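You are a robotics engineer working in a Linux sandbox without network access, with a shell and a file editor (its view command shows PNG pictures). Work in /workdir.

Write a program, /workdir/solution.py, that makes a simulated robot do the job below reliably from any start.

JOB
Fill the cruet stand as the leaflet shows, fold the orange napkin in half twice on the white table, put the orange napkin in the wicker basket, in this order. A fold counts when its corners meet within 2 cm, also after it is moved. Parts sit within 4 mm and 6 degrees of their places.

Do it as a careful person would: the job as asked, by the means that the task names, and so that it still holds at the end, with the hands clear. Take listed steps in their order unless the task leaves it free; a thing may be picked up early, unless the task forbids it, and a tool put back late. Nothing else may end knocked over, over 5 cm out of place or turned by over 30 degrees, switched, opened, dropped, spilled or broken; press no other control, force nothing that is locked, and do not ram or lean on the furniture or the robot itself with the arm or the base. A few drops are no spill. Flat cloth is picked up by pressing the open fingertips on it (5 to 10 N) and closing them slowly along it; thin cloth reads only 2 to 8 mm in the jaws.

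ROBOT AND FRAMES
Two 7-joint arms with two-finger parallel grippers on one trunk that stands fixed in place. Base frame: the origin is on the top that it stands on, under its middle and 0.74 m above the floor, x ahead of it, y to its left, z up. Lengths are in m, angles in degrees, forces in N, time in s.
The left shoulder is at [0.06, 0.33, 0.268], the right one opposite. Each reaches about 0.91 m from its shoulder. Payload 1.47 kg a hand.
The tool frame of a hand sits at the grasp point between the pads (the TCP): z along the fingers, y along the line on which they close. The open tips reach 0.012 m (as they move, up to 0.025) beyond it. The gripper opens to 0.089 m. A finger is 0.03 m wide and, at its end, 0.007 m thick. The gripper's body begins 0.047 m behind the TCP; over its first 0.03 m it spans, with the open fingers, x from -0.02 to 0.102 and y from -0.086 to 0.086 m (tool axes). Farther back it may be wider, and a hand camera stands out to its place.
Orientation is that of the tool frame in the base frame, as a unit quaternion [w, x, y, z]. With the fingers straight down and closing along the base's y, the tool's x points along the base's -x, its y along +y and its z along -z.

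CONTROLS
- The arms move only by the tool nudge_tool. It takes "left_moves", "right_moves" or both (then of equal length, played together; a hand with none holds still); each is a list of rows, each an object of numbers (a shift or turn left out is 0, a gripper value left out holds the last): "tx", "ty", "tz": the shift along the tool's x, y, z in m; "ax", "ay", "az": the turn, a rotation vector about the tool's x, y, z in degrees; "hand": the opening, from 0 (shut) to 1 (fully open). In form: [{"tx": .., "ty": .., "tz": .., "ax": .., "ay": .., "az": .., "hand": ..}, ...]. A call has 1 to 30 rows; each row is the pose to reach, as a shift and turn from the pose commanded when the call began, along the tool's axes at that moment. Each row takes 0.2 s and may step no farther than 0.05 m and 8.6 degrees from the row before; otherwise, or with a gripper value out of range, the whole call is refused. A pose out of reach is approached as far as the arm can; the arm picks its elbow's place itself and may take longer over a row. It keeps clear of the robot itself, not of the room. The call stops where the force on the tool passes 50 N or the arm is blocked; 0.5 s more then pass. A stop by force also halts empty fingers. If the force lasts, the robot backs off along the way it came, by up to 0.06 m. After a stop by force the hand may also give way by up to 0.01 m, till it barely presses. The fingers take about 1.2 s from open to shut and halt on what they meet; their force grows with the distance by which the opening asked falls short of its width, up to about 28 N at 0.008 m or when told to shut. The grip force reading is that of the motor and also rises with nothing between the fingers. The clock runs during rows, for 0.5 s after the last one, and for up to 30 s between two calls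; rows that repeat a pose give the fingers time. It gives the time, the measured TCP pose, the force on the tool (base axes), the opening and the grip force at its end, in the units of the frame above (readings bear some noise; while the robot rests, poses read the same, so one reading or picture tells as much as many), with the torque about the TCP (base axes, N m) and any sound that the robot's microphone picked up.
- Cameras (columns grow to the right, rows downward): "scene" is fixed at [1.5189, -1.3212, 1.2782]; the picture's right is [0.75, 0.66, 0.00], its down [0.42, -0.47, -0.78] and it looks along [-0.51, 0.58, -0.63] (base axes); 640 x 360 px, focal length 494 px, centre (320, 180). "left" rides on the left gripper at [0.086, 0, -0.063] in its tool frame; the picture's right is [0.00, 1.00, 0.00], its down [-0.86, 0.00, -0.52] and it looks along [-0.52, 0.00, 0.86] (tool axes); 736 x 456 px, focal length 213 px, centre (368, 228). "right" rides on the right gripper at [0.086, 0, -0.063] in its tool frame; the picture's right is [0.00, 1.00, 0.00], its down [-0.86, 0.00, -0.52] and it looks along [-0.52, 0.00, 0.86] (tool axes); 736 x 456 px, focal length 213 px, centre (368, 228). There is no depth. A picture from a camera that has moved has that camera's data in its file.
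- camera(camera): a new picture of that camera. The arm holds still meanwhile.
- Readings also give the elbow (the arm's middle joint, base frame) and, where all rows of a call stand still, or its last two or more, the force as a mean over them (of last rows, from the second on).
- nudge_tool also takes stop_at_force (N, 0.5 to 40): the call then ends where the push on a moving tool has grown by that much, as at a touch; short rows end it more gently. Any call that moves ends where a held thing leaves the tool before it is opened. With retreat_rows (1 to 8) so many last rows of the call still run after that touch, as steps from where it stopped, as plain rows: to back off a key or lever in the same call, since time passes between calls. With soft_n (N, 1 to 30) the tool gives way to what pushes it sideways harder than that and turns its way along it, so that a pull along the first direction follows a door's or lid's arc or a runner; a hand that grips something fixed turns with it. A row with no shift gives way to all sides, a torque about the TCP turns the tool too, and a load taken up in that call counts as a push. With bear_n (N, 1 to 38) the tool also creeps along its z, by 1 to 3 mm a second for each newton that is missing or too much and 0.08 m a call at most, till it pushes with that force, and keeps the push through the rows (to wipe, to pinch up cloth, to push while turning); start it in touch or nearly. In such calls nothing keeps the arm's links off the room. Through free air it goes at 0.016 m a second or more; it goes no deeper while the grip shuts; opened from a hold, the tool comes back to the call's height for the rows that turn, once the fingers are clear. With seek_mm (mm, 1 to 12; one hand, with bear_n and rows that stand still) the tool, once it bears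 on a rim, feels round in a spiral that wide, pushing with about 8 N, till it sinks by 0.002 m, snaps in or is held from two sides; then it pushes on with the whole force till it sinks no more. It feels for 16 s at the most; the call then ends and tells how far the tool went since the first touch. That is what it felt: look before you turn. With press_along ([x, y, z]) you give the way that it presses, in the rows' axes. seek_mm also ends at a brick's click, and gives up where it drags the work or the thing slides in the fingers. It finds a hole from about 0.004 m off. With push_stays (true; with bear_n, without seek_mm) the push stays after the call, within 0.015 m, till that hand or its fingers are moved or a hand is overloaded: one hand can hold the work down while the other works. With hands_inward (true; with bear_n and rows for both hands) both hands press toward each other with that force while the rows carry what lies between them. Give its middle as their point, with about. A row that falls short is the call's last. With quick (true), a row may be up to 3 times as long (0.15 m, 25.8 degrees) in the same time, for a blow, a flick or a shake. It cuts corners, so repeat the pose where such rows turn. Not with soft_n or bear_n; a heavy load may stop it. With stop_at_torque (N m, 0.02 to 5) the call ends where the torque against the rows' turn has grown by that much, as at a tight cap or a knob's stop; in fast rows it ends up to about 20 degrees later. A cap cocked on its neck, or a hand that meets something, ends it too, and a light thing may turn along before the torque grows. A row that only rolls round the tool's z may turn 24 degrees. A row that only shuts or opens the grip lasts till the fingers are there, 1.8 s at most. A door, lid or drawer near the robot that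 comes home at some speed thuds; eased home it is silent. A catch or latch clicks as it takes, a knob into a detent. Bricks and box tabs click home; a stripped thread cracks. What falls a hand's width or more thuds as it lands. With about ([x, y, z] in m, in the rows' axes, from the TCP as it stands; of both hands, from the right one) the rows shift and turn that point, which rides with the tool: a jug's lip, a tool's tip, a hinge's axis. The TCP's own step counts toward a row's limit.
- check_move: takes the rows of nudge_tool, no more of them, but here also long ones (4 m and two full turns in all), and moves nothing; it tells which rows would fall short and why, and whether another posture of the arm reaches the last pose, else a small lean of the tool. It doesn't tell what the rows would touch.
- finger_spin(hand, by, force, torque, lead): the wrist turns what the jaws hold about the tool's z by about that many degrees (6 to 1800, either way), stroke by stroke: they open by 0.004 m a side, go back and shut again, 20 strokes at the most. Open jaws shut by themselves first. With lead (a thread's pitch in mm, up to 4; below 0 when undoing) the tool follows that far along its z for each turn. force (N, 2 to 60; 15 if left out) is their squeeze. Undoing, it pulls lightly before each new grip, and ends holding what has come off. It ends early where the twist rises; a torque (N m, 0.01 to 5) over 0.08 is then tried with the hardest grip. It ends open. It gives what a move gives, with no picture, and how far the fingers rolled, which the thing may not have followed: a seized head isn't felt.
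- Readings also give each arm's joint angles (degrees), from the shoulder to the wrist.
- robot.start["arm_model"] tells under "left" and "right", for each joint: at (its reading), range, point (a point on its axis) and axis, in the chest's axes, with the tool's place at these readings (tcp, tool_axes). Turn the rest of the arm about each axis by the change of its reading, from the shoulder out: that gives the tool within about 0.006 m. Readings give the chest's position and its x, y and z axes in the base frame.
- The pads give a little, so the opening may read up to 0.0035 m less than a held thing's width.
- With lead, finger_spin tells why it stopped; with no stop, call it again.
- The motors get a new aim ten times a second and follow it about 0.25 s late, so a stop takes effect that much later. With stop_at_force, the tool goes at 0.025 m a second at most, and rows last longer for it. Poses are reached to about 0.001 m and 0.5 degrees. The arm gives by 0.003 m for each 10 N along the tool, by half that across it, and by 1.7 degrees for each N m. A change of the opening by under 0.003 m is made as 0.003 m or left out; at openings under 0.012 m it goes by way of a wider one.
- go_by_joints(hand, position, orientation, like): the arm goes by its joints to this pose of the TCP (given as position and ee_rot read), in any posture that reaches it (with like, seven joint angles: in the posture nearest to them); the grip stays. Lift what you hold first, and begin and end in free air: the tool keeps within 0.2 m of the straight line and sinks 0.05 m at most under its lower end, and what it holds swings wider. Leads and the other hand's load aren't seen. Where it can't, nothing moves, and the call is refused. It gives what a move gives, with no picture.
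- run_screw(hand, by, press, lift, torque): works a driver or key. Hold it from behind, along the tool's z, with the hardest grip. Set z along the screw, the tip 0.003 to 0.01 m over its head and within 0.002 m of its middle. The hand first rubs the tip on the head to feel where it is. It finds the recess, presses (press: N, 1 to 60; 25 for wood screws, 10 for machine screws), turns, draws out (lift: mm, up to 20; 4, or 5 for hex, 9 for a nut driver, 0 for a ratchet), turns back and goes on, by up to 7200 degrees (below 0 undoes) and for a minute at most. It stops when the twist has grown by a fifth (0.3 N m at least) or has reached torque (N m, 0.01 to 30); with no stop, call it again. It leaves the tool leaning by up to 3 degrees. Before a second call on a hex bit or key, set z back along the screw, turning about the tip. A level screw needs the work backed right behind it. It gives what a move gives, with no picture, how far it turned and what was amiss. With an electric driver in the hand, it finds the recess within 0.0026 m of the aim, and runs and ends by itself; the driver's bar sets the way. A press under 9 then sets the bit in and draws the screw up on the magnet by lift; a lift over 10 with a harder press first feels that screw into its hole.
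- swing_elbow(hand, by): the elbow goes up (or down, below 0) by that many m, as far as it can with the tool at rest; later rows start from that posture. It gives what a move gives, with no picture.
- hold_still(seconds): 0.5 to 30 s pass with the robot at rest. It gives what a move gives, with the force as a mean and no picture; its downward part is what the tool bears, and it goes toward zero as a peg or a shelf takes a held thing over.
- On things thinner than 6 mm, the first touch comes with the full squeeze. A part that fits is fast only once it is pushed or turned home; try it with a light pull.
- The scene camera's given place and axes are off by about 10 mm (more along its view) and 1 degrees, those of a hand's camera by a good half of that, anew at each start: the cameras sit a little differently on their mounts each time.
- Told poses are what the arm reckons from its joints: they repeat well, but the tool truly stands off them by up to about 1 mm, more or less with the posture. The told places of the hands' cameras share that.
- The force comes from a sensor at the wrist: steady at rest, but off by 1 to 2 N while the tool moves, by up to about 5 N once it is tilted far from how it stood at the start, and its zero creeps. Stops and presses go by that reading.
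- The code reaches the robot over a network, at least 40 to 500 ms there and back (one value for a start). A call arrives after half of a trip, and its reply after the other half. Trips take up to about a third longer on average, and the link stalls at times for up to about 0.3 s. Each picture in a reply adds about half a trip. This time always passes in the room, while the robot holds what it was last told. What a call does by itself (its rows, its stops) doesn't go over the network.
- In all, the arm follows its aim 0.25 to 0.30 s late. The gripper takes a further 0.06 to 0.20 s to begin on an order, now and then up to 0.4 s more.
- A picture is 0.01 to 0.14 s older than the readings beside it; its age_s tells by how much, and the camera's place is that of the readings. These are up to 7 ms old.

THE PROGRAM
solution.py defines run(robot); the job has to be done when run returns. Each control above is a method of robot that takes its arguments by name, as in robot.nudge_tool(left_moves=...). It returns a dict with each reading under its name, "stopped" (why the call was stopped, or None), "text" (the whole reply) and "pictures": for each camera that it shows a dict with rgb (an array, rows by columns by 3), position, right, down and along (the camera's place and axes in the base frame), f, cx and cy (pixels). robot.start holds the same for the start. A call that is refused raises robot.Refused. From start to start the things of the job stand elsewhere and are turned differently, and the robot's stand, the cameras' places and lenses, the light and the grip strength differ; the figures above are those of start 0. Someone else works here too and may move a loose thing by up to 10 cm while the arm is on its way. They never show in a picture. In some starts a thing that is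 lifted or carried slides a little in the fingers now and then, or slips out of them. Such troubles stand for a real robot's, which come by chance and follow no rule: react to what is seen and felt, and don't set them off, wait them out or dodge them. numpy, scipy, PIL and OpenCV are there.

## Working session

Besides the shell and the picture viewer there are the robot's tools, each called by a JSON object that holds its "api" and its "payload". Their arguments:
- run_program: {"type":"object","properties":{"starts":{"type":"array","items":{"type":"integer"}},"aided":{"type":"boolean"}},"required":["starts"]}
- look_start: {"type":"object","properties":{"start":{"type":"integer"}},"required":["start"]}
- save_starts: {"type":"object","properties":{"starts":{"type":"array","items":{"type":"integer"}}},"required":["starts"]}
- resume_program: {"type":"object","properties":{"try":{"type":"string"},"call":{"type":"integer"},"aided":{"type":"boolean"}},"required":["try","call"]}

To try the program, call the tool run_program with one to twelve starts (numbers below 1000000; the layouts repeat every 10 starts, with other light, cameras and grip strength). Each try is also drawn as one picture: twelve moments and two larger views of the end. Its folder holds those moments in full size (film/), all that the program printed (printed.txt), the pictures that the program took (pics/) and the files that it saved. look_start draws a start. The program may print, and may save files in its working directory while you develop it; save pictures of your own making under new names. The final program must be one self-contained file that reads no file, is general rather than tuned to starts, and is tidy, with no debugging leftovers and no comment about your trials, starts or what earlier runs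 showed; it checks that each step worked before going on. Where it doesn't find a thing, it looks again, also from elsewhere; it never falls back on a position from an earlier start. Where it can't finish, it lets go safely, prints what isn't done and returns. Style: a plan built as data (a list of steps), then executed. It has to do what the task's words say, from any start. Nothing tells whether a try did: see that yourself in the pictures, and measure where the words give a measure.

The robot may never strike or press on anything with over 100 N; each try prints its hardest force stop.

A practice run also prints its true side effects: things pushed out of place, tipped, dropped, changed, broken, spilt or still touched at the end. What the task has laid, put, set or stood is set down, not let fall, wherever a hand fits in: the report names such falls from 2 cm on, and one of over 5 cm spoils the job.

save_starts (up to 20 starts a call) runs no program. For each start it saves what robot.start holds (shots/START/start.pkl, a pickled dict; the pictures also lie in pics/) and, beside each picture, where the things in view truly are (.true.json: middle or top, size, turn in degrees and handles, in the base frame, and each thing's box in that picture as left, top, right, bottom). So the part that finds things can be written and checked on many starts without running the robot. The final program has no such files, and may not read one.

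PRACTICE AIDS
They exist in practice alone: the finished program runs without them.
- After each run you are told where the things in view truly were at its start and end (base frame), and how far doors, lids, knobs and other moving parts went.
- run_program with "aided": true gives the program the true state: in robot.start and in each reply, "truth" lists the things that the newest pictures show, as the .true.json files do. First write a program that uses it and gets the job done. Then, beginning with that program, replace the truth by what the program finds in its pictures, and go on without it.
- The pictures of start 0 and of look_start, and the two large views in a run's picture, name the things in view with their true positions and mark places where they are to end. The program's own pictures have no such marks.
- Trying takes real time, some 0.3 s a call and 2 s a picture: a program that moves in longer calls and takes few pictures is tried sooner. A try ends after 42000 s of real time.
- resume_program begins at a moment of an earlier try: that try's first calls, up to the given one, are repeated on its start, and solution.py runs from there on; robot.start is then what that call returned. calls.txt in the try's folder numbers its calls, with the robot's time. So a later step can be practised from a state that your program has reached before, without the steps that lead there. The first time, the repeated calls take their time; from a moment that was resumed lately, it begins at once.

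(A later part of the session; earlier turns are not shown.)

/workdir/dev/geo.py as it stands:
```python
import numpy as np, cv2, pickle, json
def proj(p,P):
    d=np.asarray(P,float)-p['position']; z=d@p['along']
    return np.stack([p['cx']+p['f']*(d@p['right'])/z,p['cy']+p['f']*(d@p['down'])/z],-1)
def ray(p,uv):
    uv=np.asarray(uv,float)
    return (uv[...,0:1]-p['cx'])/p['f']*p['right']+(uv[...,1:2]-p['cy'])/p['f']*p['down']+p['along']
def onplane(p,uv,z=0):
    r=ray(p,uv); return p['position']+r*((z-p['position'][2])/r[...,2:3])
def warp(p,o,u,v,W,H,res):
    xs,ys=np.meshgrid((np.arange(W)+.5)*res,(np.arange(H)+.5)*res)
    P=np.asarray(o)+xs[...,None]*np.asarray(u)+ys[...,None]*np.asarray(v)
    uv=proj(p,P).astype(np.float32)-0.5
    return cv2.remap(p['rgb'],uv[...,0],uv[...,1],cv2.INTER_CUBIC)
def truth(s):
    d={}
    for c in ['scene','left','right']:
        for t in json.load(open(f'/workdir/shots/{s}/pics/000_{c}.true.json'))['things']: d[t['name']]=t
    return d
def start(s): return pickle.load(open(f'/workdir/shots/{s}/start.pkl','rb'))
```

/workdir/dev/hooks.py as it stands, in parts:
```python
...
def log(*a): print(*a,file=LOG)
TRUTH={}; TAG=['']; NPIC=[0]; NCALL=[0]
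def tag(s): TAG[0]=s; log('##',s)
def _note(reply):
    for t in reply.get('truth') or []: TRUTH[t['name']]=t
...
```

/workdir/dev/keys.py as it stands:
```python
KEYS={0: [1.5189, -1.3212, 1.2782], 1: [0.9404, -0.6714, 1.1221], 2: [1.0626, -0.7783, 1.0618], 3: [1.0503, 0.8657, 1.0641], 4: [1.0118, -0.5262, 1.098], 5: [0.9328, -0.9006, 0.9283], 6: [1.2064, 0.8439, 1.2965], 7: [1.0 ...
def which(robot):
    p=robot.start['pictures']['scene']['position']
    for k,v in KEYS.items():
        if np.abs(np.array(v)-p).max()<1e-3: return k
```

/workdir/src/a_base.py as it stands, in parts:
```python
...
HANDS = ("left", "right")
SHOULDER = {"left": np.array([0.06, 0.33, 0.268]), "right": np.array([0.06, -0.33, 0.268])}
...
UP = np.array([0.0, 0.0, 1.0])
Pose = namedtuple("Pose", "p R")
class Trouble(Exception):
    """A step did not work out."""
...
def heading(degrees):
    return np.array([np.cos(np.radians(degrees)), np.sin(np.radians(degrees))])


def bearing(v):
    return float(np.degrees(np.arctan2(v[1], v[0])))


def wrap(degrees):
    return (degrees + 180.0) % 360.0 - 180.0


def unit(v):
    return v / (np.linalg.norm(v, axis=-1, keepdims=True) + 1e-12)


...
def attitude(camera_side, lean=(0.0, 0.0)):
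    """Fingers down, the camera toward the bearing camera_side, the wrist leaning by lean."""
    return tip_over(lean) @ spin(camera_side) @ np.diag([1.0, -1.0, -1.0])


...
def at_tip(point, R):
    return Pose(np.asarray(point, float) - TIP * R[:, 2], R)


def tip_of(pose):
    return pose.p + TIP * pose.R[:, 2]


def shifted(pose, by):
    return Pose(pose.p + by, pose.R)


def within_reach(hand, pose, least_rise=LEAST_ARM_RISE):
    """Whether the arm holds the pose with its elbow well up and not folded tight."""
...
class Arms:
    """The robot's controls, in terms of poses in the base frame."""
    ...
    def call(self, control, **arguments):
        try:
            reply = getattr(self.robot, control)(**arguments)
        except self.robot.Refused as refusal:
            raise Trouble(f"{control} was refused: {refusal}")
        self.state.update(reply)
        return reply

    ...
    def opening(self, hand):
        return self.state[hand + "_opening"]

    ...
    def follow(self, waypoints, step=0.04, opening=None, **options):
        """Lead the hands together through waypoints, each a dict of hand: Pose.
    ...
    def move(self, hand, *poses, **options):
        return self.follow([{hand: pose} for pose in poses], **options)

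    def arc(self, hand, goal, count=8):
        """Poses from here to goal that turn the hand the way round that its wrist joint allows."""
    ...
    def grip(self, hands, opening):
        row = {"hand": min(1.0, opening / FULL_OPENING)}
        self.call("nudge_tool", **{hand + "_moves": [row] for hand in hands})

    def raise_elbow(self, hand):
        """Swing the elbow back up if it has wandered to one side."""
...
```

View /workdir/view/a.png

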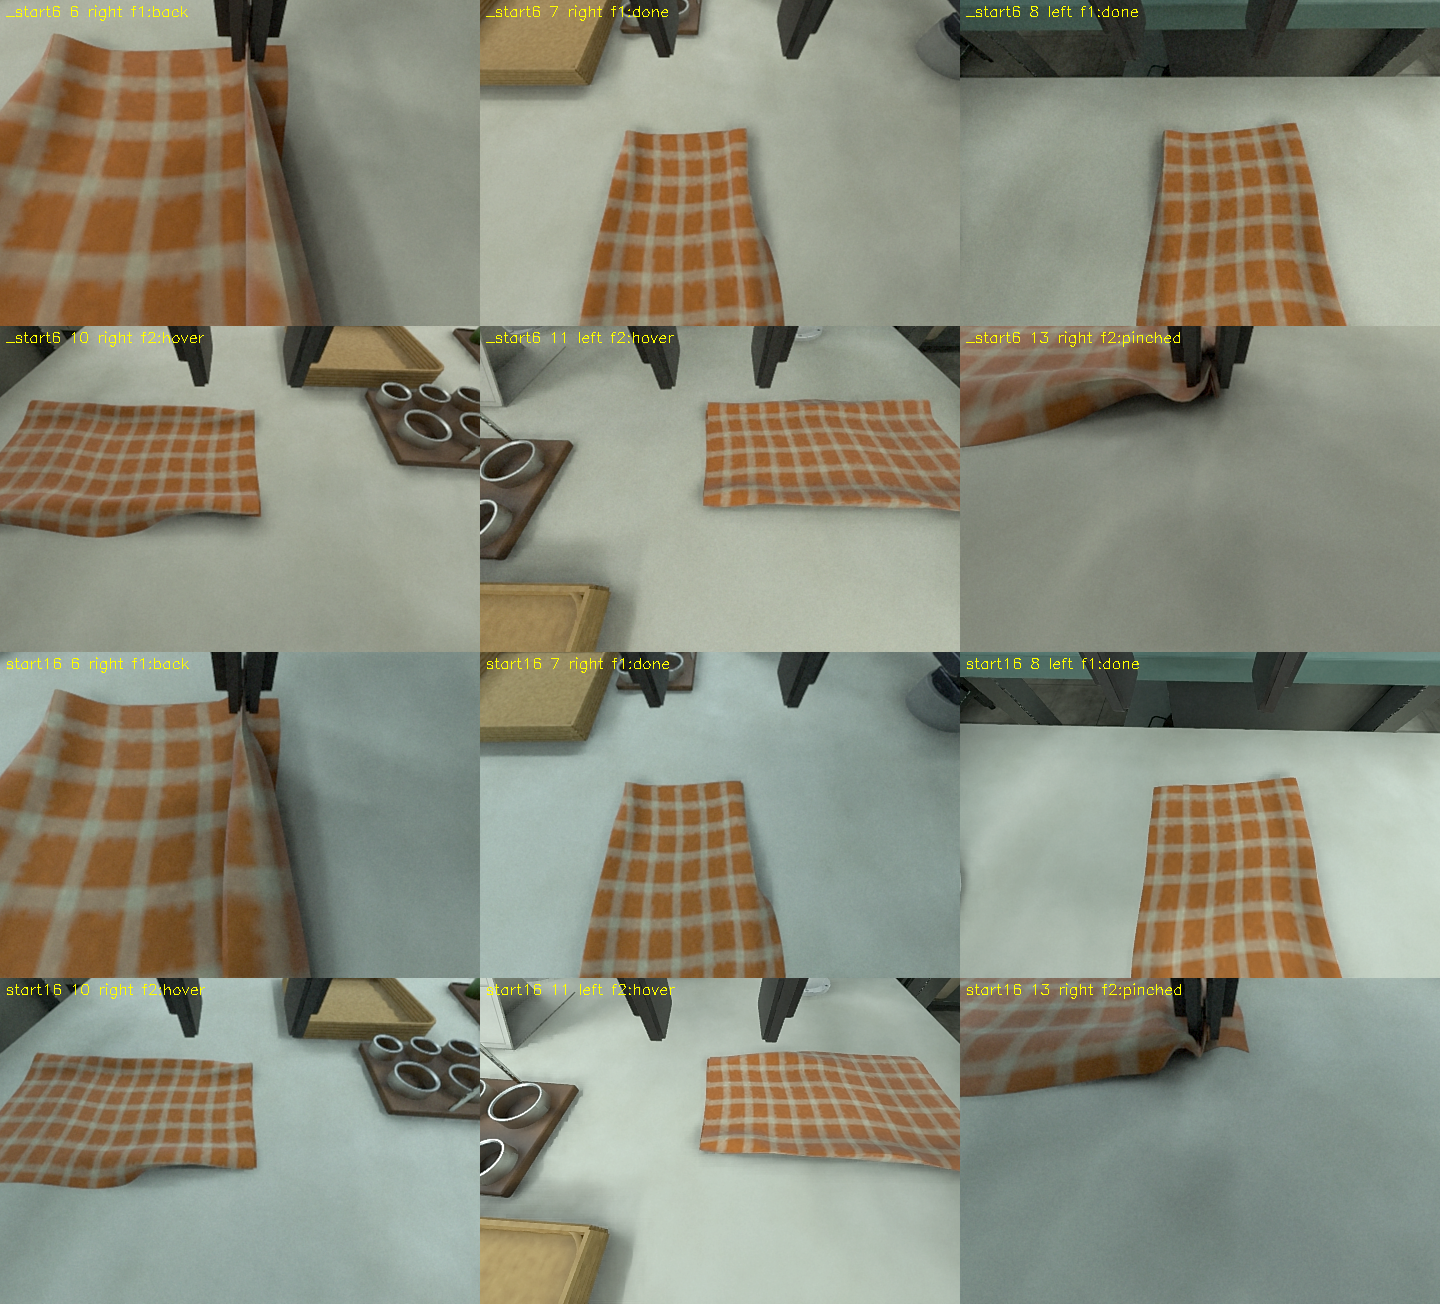

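```bash
cd /workdir; sed -n '12,19p' runs/008_start17/log.txt | sed -E 's/J\[[^]]*\]//g' | cut -c1-300; grep -B3 -A6 "bear_n" runs/008_start7/log.txt | grep nudge | sed -E 's/J\[[^]]*\]//g' | cut -c1-220 | head -12; grep -E "nudge" runs/008_start7/log.txt | sed -n '17,40p' | sed -E 's/F\[[^]]*\]//g; s/ o0[^ ]* g[^ ]*//g' | cut -c1-250
```

```text
9 20.2 nudge_  L1 [0.5023, 0.4852, 0.0325] F[0.2, 0.0, -0.5] o0.05 g0.1  R1 [0.5153, 0.1928, 0.0293] F[0.0, -0.1, 0.1] o0.05 g0.1   
10 29.0 nudge_ {'bear_n': 7} L10 [0.505, 0.4885, 0.0287] F[0.6, -0.7, 8.3] o0.0088 g4.0  R10 [0.5161, 0.1954, 0.026] F[-0.9, 0.1, 6.9] o0.0024 g8.1   
## f1:pinched
11 pic v002 right f1:pinched
f1:pinched own [[0.814, 0.178, 0.001], [0.799, 0.521, 0.001], [0.496, 0.513, 0.005], [0.517, 0.177, 0.002]] out [[0.496, 0.513, 0.005], [0.517, 0.177, 0.002], [0.814, 0.178, 0.001], [0.799, 0.521, 0.001]] 0.017
12 30.9 nudge_  L15 [0.4834, 0.4835, 0.0838] F[0.2, 0.0, -1.0] o0.0 g20.8  R15 [0.4975, 0.1892, 0.0796] F[0.1, 0.2, 0.1] o0.0024 g7.8  stopped in row 3 (left hand): the held thing left the tool; the commanded pose is now the measured one 
## trouble
13 pic v003 scene trouble
8 17.2 nudge_  L6 [0.4976, 0.4852, 0.0396] F[0.1, -0.4, 0.2] o0.0396 g0.0  R6 [0.5116, 0.1931, 0.0363] F[-0.1, -0.3, 0.2] o0.0396 g0.1   
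9 18.9 nudge_  L1 [0.4982, 0.4846, 0.0329] F[0.0, -0.2, 0.1] o0.0396 g0.1  R1 [0.5098, 0.1925, 0.0285] F[0.0, 0.4, 0.2] o0.0396 g0.1   
10 23.0 nudge_ {'bear_n': 7} L10 [0.5, 0.4873, 0.0281] F[-0.9, -0.4, 7.9] o0.002 g24.8  R10 [0.5123, 0.1945, 0.0259] F[0.5, 0.1, 7.4] o0.002 g24.5   
12 27.1 nudge_  L16 [0.2996, 0.4653, 0.3758] F[0.0, -0.5, -0.1] o0.002 g24.9  R16 [0.2999, 0.1717, 0.369] F[0.2, 0.3, 0.0] o0.002 g25.6   
19 34.8 nudge_  L1 [0.3585, 0.455, 0.034] F[0.0, -0.4, 0.2] o0.002 g25.0  R1 [0.3616, 0.1621, 0.0312] F[0.4, 0.4, -0.1] o0.002 g24.7   
20 38.9 nudge_ {'bear_n': 3} L10 [0.3578, 0.4563, 0.0288] F[0.5, -1.4, 2.8] o0.0404 g0.0  R10 [0.362, 0.1622, 0.0259] F[-0.3, 0.7, 2.5] o0.04 g0.1   
21 40.1 nudge_  L3 [0.3572, 0.4545, 0.0622] F[0.1, -0.1, 0.1] o0.0404 g0.1  R3 [0.3614, 0.1605, 0.0585] F[0.1, -0.1, -0.1] o0.04 g0.0   
22 41.5 nudge_  L4 [0.3573, 0.4545, 0.2078] F[0.1, -0.2, -0.1] o0.0404 g0.2  R4 [0.362, 0.1614, 0.2054] F[0.0, 0.1, -0.1] o0.04 g0.0   
31 50.0 nudge_  L5 [0.5067, 0.1819, 0.0386] F[0.0, 0.2, -0.2] o0.0404 g0.0  R5 [0.3831, 0.1607, 0.0393] F[0.3, 0.2, -0.1] o0.04 g0.1   
32 50.8 nudge_  L1 [0.5062, 0.1813, 0.032] F[0.3, 0.2, -0.1] o0.0404 g0.1  R1 [0.3835, 0.1607, 0.0312] F[0.2, 0.4, 0.1] o0.04 g0.1   
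33 59.9 nudge_ {'bear_n': 7} L10 [0.506, 0.1808, 0.028] F[0.3, -0.1, 5.6] o0.0088 g24.3  R10 [0.3855, 0.1633, 0.0285] F[0.0, 1.1, 7.1] o0.006 g4.7   
35 63.3 nudge_  L13 [0.483, 0.1108, 0.3732] F[-1.3, 0.2, -0.6] o0.0028 g8.8  R13 [0.3582, 0.1093, 0.3721] F[1.8, 0.6, 0.2] o0.004 g25.0   
27 47.6 nudge_  L5 [0.5064, 0.1812, 0.197]  J[23.1, 8.9, -7.0, 109.9, 5.6, 70.5, 23.9] R5 [0.3837, 0.1604, 0.1969]  J[28.6, 22.7, 35.5, 98.9, -24.4, 57.9, -116.5]  
31 50.0 nudge_  L5 [0.5067, 0.1819, 0.0386]  J[24.4, 23.2, -8.1, 119.1, 10.7, 47.3, 18.4] R5 [0.3831, 0.1607, 0.0393]  J[33.8, 36.8, 27.7, 104.7, -37.6, 40.9, -105.7]  
32 50.8 nudge_  L1 [0.5062, 0.1813, 0.032]  J[24.4, 24.0, -8.0, 119.4, 11.0, 46.1, 18.6] R1 [0.3835, 0.1607, 0.0312]  J[33.8, 37.7, 27.3, 104.8, -37.9, 39.7, -105.0]  
33 59.9 nudge_ {'bear_n': 7} L10 [0.506, 0.1808, 0.028]  J[24.5, 24.3, -7.8, 119.9, 11.0, 45.0, 18.8] R10 [0.3855, 0.1633, 0.0285]  J[34.1, 38.3, 27.0, 104.3, -38.6, 39.2, -104.8]  
35 63.3 nudge_  L13 [0.483, 0.1108, 0.3732]  J[28.3, 9.3, -3.7, 80.3, 4.8, 99.7, 24.9] R13 [0.3582, 0.1093, 0.3721]  J[25.4, 8.7, 38.4, 86.3, -14.7, 83.0, -115.4]  
37 68.9 nudge_  L13 [0.4831, 0.3286, 0.1829]  J[-81.3, 23.6, 88.8, 119.9, -23.1, 71.9, 19.0] R13 [0.3567, 0.3295, 0.1831]  J[55.1, 55.3, 31.0, 48.2, -36.0, 75.6, -100.0]  
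40 71.7 nudge_  L9 [0.4876, 0.1733, 0.0524]  J[-38.4, 37.1, 61.3, 120.3, -35.3, 55.9, 44.0] R9 [0.3615, 0.1734, 0.0532]  J[34.4, 36.7, 31.1, 103.0, -38.7, 45.8, -92.7]  
42 72.8 nudge_  L1 [0.4872, 0.1734, 0.0357]  J[-36.6, 38.7, 58.7, 120.4, -36.8, 54.2, 45.2] R1 [0.3617, 0.1741, 0.0335]  J[35.2, 39.1, 30.0, 102.4, -40.1, 44.6, -91.8]  
43 76.6 nudge_ {'bear_n': 3} L10 [0.4856, 0.1733, 0.0282]  J[-35.8, 39.2, 57.7, 120.7, -37.5, 53.3, 45.5] R10 [0.3622, 0.1733, 0.0287]  J[35.2, 39.6, 29.7, 102.6, -40.4, 43.8, -91.5]  
44 77.9 nudge_  L3 [0.4863, 0.1742, 0.0616]  J[-39.0, 35.3, 61.8, 120.5, -33.1, 56.5, 43.0] R3 [0.3626, 0.173, 0.0604]  J[34.2, 36.2, 31.6, 102.5, -38.2, 47.2, -93.3]  
45 79.3 nudge_  L4 [0.4879, 0.1741, 0.2061]  J[-52.3, 23.4, 79.6, 111.3, -18.9, 74.5, 34.8] R4 [0.3617, 0.1735, 0.2079]  J[30.0, 24.4, 38.6, 95.0, -26.6, 63.8, -103.0]  
49 85.3 nudge_  L20 [0.4941, 0.3082, 0.2157]  J[-90.6, 16.6, 99.1, 119.7, -16.6, 69.1, 38.8] R20 [0.36, 0.1793, 0.2173]  J[41.9, 19.8, 21.1, 96.4, -10.5, 58.6, 21.3]  
50 90.2 nudge_  L20 [0.4995, 0.4431, 0.2245]  J[-107.7, 19.9, 100.2, 119.5, -21.5, 65.9, 47.2] R20 [0.3594, 0.1839, 0.227]  J[53.3, 17.8, 5.5, 96.9, 4.1, 56.9, 146.7]  
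51 92.4 nudge_  L8 [0.3581, 0.3003, 0.1965]  J[-138.4, 42.4, 141.3, 152.2, -17.6, 62.2, 108.9] R8 [0.3574, 0.1834, 0.1971]  J[53.4, 19.0, 5.6, 100.2, 4.1, 52.5, 146.4]  
56 96.0 nudge_  L5 [0.3582, 0.3002, 0.039]  J[-133.7, 11.1, 132.0, 163.7, 4.9, 24.2, 84.3] R5 [0.3584, 0.1848, 0.0391]  J[53.8, 33.3, 5.3, 107.0, 4.4, 31.5, 144.2]  
57 97.0 nudge_  L1 [0.3592, 0.3004, 0.0314]  J[-130.9, 8.8, 130.2, 163.8, 8.4, 22.0, 81.8] R1 [0.3583, 0.1832, 0.0315]  J[53.8, 34.0, 5.3, 107.3, 4.5, 30.4, 144.0]  
58 101.8 nudge_ {'bear_n': 7} L10 [0.3598, 0.2996, 0.0293]  J[-129.0, 8.2, 128.9, 163.9, 10.0, 21.1, 80.6] R10 [0.3587, 0.1883, 0.0294]  J[53.8, 34.7, 5.5, 106.7, 4.8, 29.8, 143.8]  
60 105.4 nudge_  L13 [0.6054, 0.3002, 0.2203]  J[-141.5, -20.7, 134.0, 98.5, 26.4, 70.2, 74.7] R13 [0.6001, 0.1778, 0.2189]  J[40.2, 42.5, 2.2, 64.2, 6.7, 53.8, 128.5]  
61 108.6 nudge_  L12 [0.7727, 0.049, 0.226]  J[-145.5, -53.6, 145.4, 50.3, 42.9, 64.4, 91.6] R12 [0.7706, -0.0733, 0.227]  J[16.8, 49.8, 0.8, 49.8, 10.6, 63.2, 106.2]  
64 112.4 nudge_  L14 [0.6392, 0.0522, 0.0454]  J[-132.3, -48.8, 146.6, 84.9, 42.2, 55.2, 87.3] R14 [0.6347, -0.0648, 0.0437]  J[21.5, 41.3, 1.0, 90.4, 11.9, 44.9, 105.9]  
66 114.1 nudge_  L1 [0.6389, 0.0522, 0.0441]  J[-132.4, -49.0, 146.7, 84.8, 42.2, 55.2, 87.3] R1 [0.634, -0.0654, 0.0437]  J[21.5, 41.2, 1.0, 90.5, 11.9, 44.9, 105.9]  
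67 116.1 nudge_  L7 [0.6394, 0.0513, 0.2273]  J[-132.1, -37.8, 141.0, 72.6, 33.6, 76.3, 95.4] R7 [0.6348, -0.0654, 0.2263]  J[20.5, 29.2, 1.5, 79.0, 9.1, 67.9, 110.9]  
```

```bash
cd /workdir; cat > dev/e7.py <<'EOF'
SIGN={'right':-1,'left':1}
def reaching(hand,tip,side,lean,toward,limit=40):
    for more in range(0,limit+1,2):
        pose=at_tip(tip,attitude(side,np.asarray(lean)+toward*more))
        if within_reach(hand,pose): return pose
    return None
class Hem:
    def __init__(s,width,inward,splay): s.width=width; s.inward=inward; s.splay=splay
    def poses(s,middle,across,z,air=True):
        v=heading(across); out={}
        for h,g in SIGN.items():
            tip=np.r_[middle+g*v*s.width/2,z]; side=across+(180 if (h=='left')==s.inward else 0)
            home=unit((SHOULDER[h]-tip)[:2])
            P=reaching(h,tip,side,g*v*s.splay[h],home if air else v*np.sign(v@home),40 if air else 20)
            if P is None: raise Trouble(f'{h} cannot reach {tip}')
            out[h]=shifted(P,UP*(0.015*abs(P.R[2,0])+0.015*abs(P.R[2,1])))
        return out
def run(robot):
    k=which(robot); A=Arms(robot); _note(robot.start)
    V={7:((-.002,.04),(.005,.04),.010,6),17:((-.003,.05),(.005,.055),.010,6),6:((-.002,.04),(.01,.05),.016,6),
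       16:((.004,.04),(.01,.07),.010,6),2:((-.002,.04),(.005,.055),.016,4),12:((-.004,.046),(.015,.045),.007,6),1:((-.002,.04),(.004,.076),.010,4),
       9:((-.002,.04),(.005,.055),.010,9),5:((-.003,.05),(.02,.06),.010,6),10:((-.002,.04),(.0,.04),.010,4)}[k]
    print(V); SIDE=0.021; ZS=V[2]
    def pic(s,*cs):
        for c in cs: tag(s); A.call('camera',camera=c)
        t=TRUTH['orange napkin']; log(s,'own',t['own_corners'],'out',t['corners'],t['top_z'])
        return np.array(t['own_corners'])[:,:2],np.array(t['corners'])[:,:2]
    def go(goal,op):
        L={h:A.arc(h,goal[h]) for h in goal}; A.follow([{h:L[h][i] for h in L} for i in range(8)],step=0.045,opening=op)
    ops=lambda: [A.opening('right'),A.opening('left')]
    def pinch(H,hem,ac,u,near,op):
        m=hem+u*(near+op/2); ext=max(0,op-0.04)*0.2
        A.follow([H.poses(m,ac,z,False) for z in (0.04,0.014)],opening=op)
        A.follow([H.poses(m,ac,0.004-ext,False)])
        n=int(op/0.007)
        rows=[{}]*3+[{'hand':float(x)} for x in np.linspace(op/0.089,0.014/0.089,n)[1:]]+[{'hand':0.0}]
        A.call('nudge_tool',left_moves=rows,right_moves=rows,bear_n=V[3]); o=[ops()]
        rows=[{'tz':-0.002},{'tz':-0.004},{'tz':-0.005},{'tz':-0.005},{'tz':-0.006},{'tz':-0.006}]
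        A.call('nudge_tool',left_moves=rows,right_moves=rows); o.append(ops())
        pic(TAG[0][:2]+':pinched','right')
        A.follow([H.poses(m,ac,0.03,False)],step=0.008); o.append(ops())
        print(' pinch',o); return m
    def letgo(name,H,e,ac,u,G,z):
        A.grip(HANDS,0.028); pic(name+':open','left')
        A.follow([H.poses(e+u*0.0,ac,z),H.poses(e+u*0.012,ac,z+0.015),H.poses(e+u*0.012,ac,0.06)],step=0.015)
        A.follow([H.poses(e+u*0.0,ac,0.18)])
        return pic(name+':done','right','left')
    def fold(name,H,hem,ac,u,o,ac2,lower,near,op,z):
        m=pinch(H,hem,ac,u,near,op); G=near+op; r=0.171-G
        A.follow([H.poses(o,ac2,r+0.02)],step=0.025)
        C,_=pic(name+':up','right','left'); e,ac3=lower(C); u=heading(bearing(u)+wrap(ac3-ac))
        A.follow([H.poses(e+u*(-0.171+r*np.cos(t)),ac3,z+r*np.sin(t)) for t in np.radians([65,35,0])],step=0.02)
        pic(name+':laid','left')
        return letgo(name,H,e,ac3,u,G,z)
    try:
        ty=TRUTH['white table']['top'][1]; sy=TRUTH['cruet stand']['centre'][1]
        C=np.array(TRUTH['orange napkin']['own_corners'])[:,:2]; c=C.mean(0)
        ix=[int(np.argmax((C-c)@np.array(d))) for d in [(-1,-1),(-1,1),(1,-1),(1,1)]]; nr,nl,fr,fl=C[ix]
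        ac=bearing(nl-nr); hem=(nr+nl)/2; u=heading(ac-90)
        H=Hem(np.linalg.norm(nl-nr)-2*SIDE-0.002,True,{'right':0,'left':-15 if nl[1]>ty+0.53 else 0})
        A.follow([{h:Pose(np.r_[A.pose(h).p[:2],0.36],A.pose(h).R) for h in HANDS}])
        A.move('right',Pose(np.array([0.5,A.pose('right').p[1],0.36]),A.pose('right').R))
        P=H.poses(hem,ac,0.22,False)
        go({'left':P['left'],'right':at_tip([0.52,-0.15,0.33],attitude(ac))},0.04); A.raise_elbow('right'); A.raise_elbow('left')
        A.follow([P]); A.raise_elbow('right'); pic('f1:start','right','left')
        y0=min(hem[1]-0.1715,ty+0.595-0.41)
        C,O=fold('f1',H,hem,ac,u,np.array([0.32,y0+0.1715]),90,lambda C:((C[ix[2]]+C[ix[3]])/2,bearing(C[ix[3]]-C[ix[2]])),*V[0],ZS)
        mm=lambda a,b: np.round(1000*(C[ix[a]]-C[ix[b]])).astype(int).tolist()
        print('fold1',mm(0,2),mm(1,3))
        corner=(C[ix[0]]+C[ix[2]])/2; ac=bearing((C[ix[1]]+C[ix[3]])/2-corner)-90; u=heading(ac+90)
        H=Hem(0.16-2*SIDE,False,{'right':8,'left':6}); hem=corner-heading(ac)*0.08
        P=H.poses(hem,ac,0.17,False)
        go({'right':P['right'],'left':at_tip([0.55,hem[1]+0.2,0.2],attitude(ac))},0.04); A.follow([P]); A.raise_elbow('right'); A.raise_elbow('left')
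        pic('f2:hover','right','left')
        def lower(C):
            l=(C[ix[1]]+C[ix[3]])/2; a=bearing(l-tip_of(A.pose('left'))[:2]-heading(ac)*SIDE)-90
            return l-heading(a)*0.08,a
        C,O=fold('f2',H,hem,ac,u,hem-u*0.02,ac,lower,*V[1],ZS+0.004)
        print('fold2',mm(0,2),mm(1,2),mm(3,2))
        corner=C.mean(0); ac=ac+90; u=heading(ac+90)
        H=Hem(0.155-2*SIDE,False,{'right':8,'left':6}); hem=corner-heading(ac)*0.0775
        P=H.poses(hem,ac,0.17,False)
        go({'right':H.poses(hem-[0.05,0.0],ac,0.22,False)['right'],'left':at_tip([0.55,hem[1]+0.22,0.2],attitude(45))},0.04); go(P,0.04); A.raise_elbow('right'); A.raise_elbow('left')
        pic('c:hover','right','left')
        m=pinch(H,hem,ac,u,*V[1]); G=sum(V[1])
        B=TRUTH['wicker basket inside']; b=np.array(B['top'][:2]); ac2=B['yaw']; u=heading(ac2+90); hang=0.165-G
        A.follow([H.poses(m+[0.03,0],ac,0.19)],step=0.025); pic('c:up','left')
        A.follow([H.poses(np.array([0.66,m[1]]),ac,0.2),H.poses(b-u*0.095,ac2,0.19)],step=0.03)
        pic('c:hang','right','scene')
        e=b+u*0.07
        A.follow([H.poses(b-u*0.095,ac2,hang+0.015),H.poses(e-u*G,ac2,ZS+0.01)],step=0.02)
        pic('c:laid','right')
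        C,O=letgo('c',H,e-u*0.012,ac2,u,G,ZS+0.01); print('basket',mm(0,2),mm(1,2),mm(3,2))
    except Trouble as e:
        print('TROUBLE',TAG[0],e); pic('trouble','right','left')
EOF
cat src/a_base.py dev/keys.py dev/hooks.py dev/e7.py > solution.py; python dev/mock.py 7 1
```

```text
((-0.002, 0.04), (0.005, 0.04), 0.01, 6)
 pinch [[0.002, 0.002], [0.002, 0.002], [0.002, 0.002]]
fold1 [-342, -9] [-342, -9]
 pinch [[0.002, 0.002], [0.002, 0.002], [0.002, 0.002]]
fold2 [-342, -9] [-357, 334] [-15, 343]
 pinch [[0.002, 0.002], [0.002, 0.002], [0.002, 0.002]]
basket [-342, -9] [-357, 334] [-15, 343]
```

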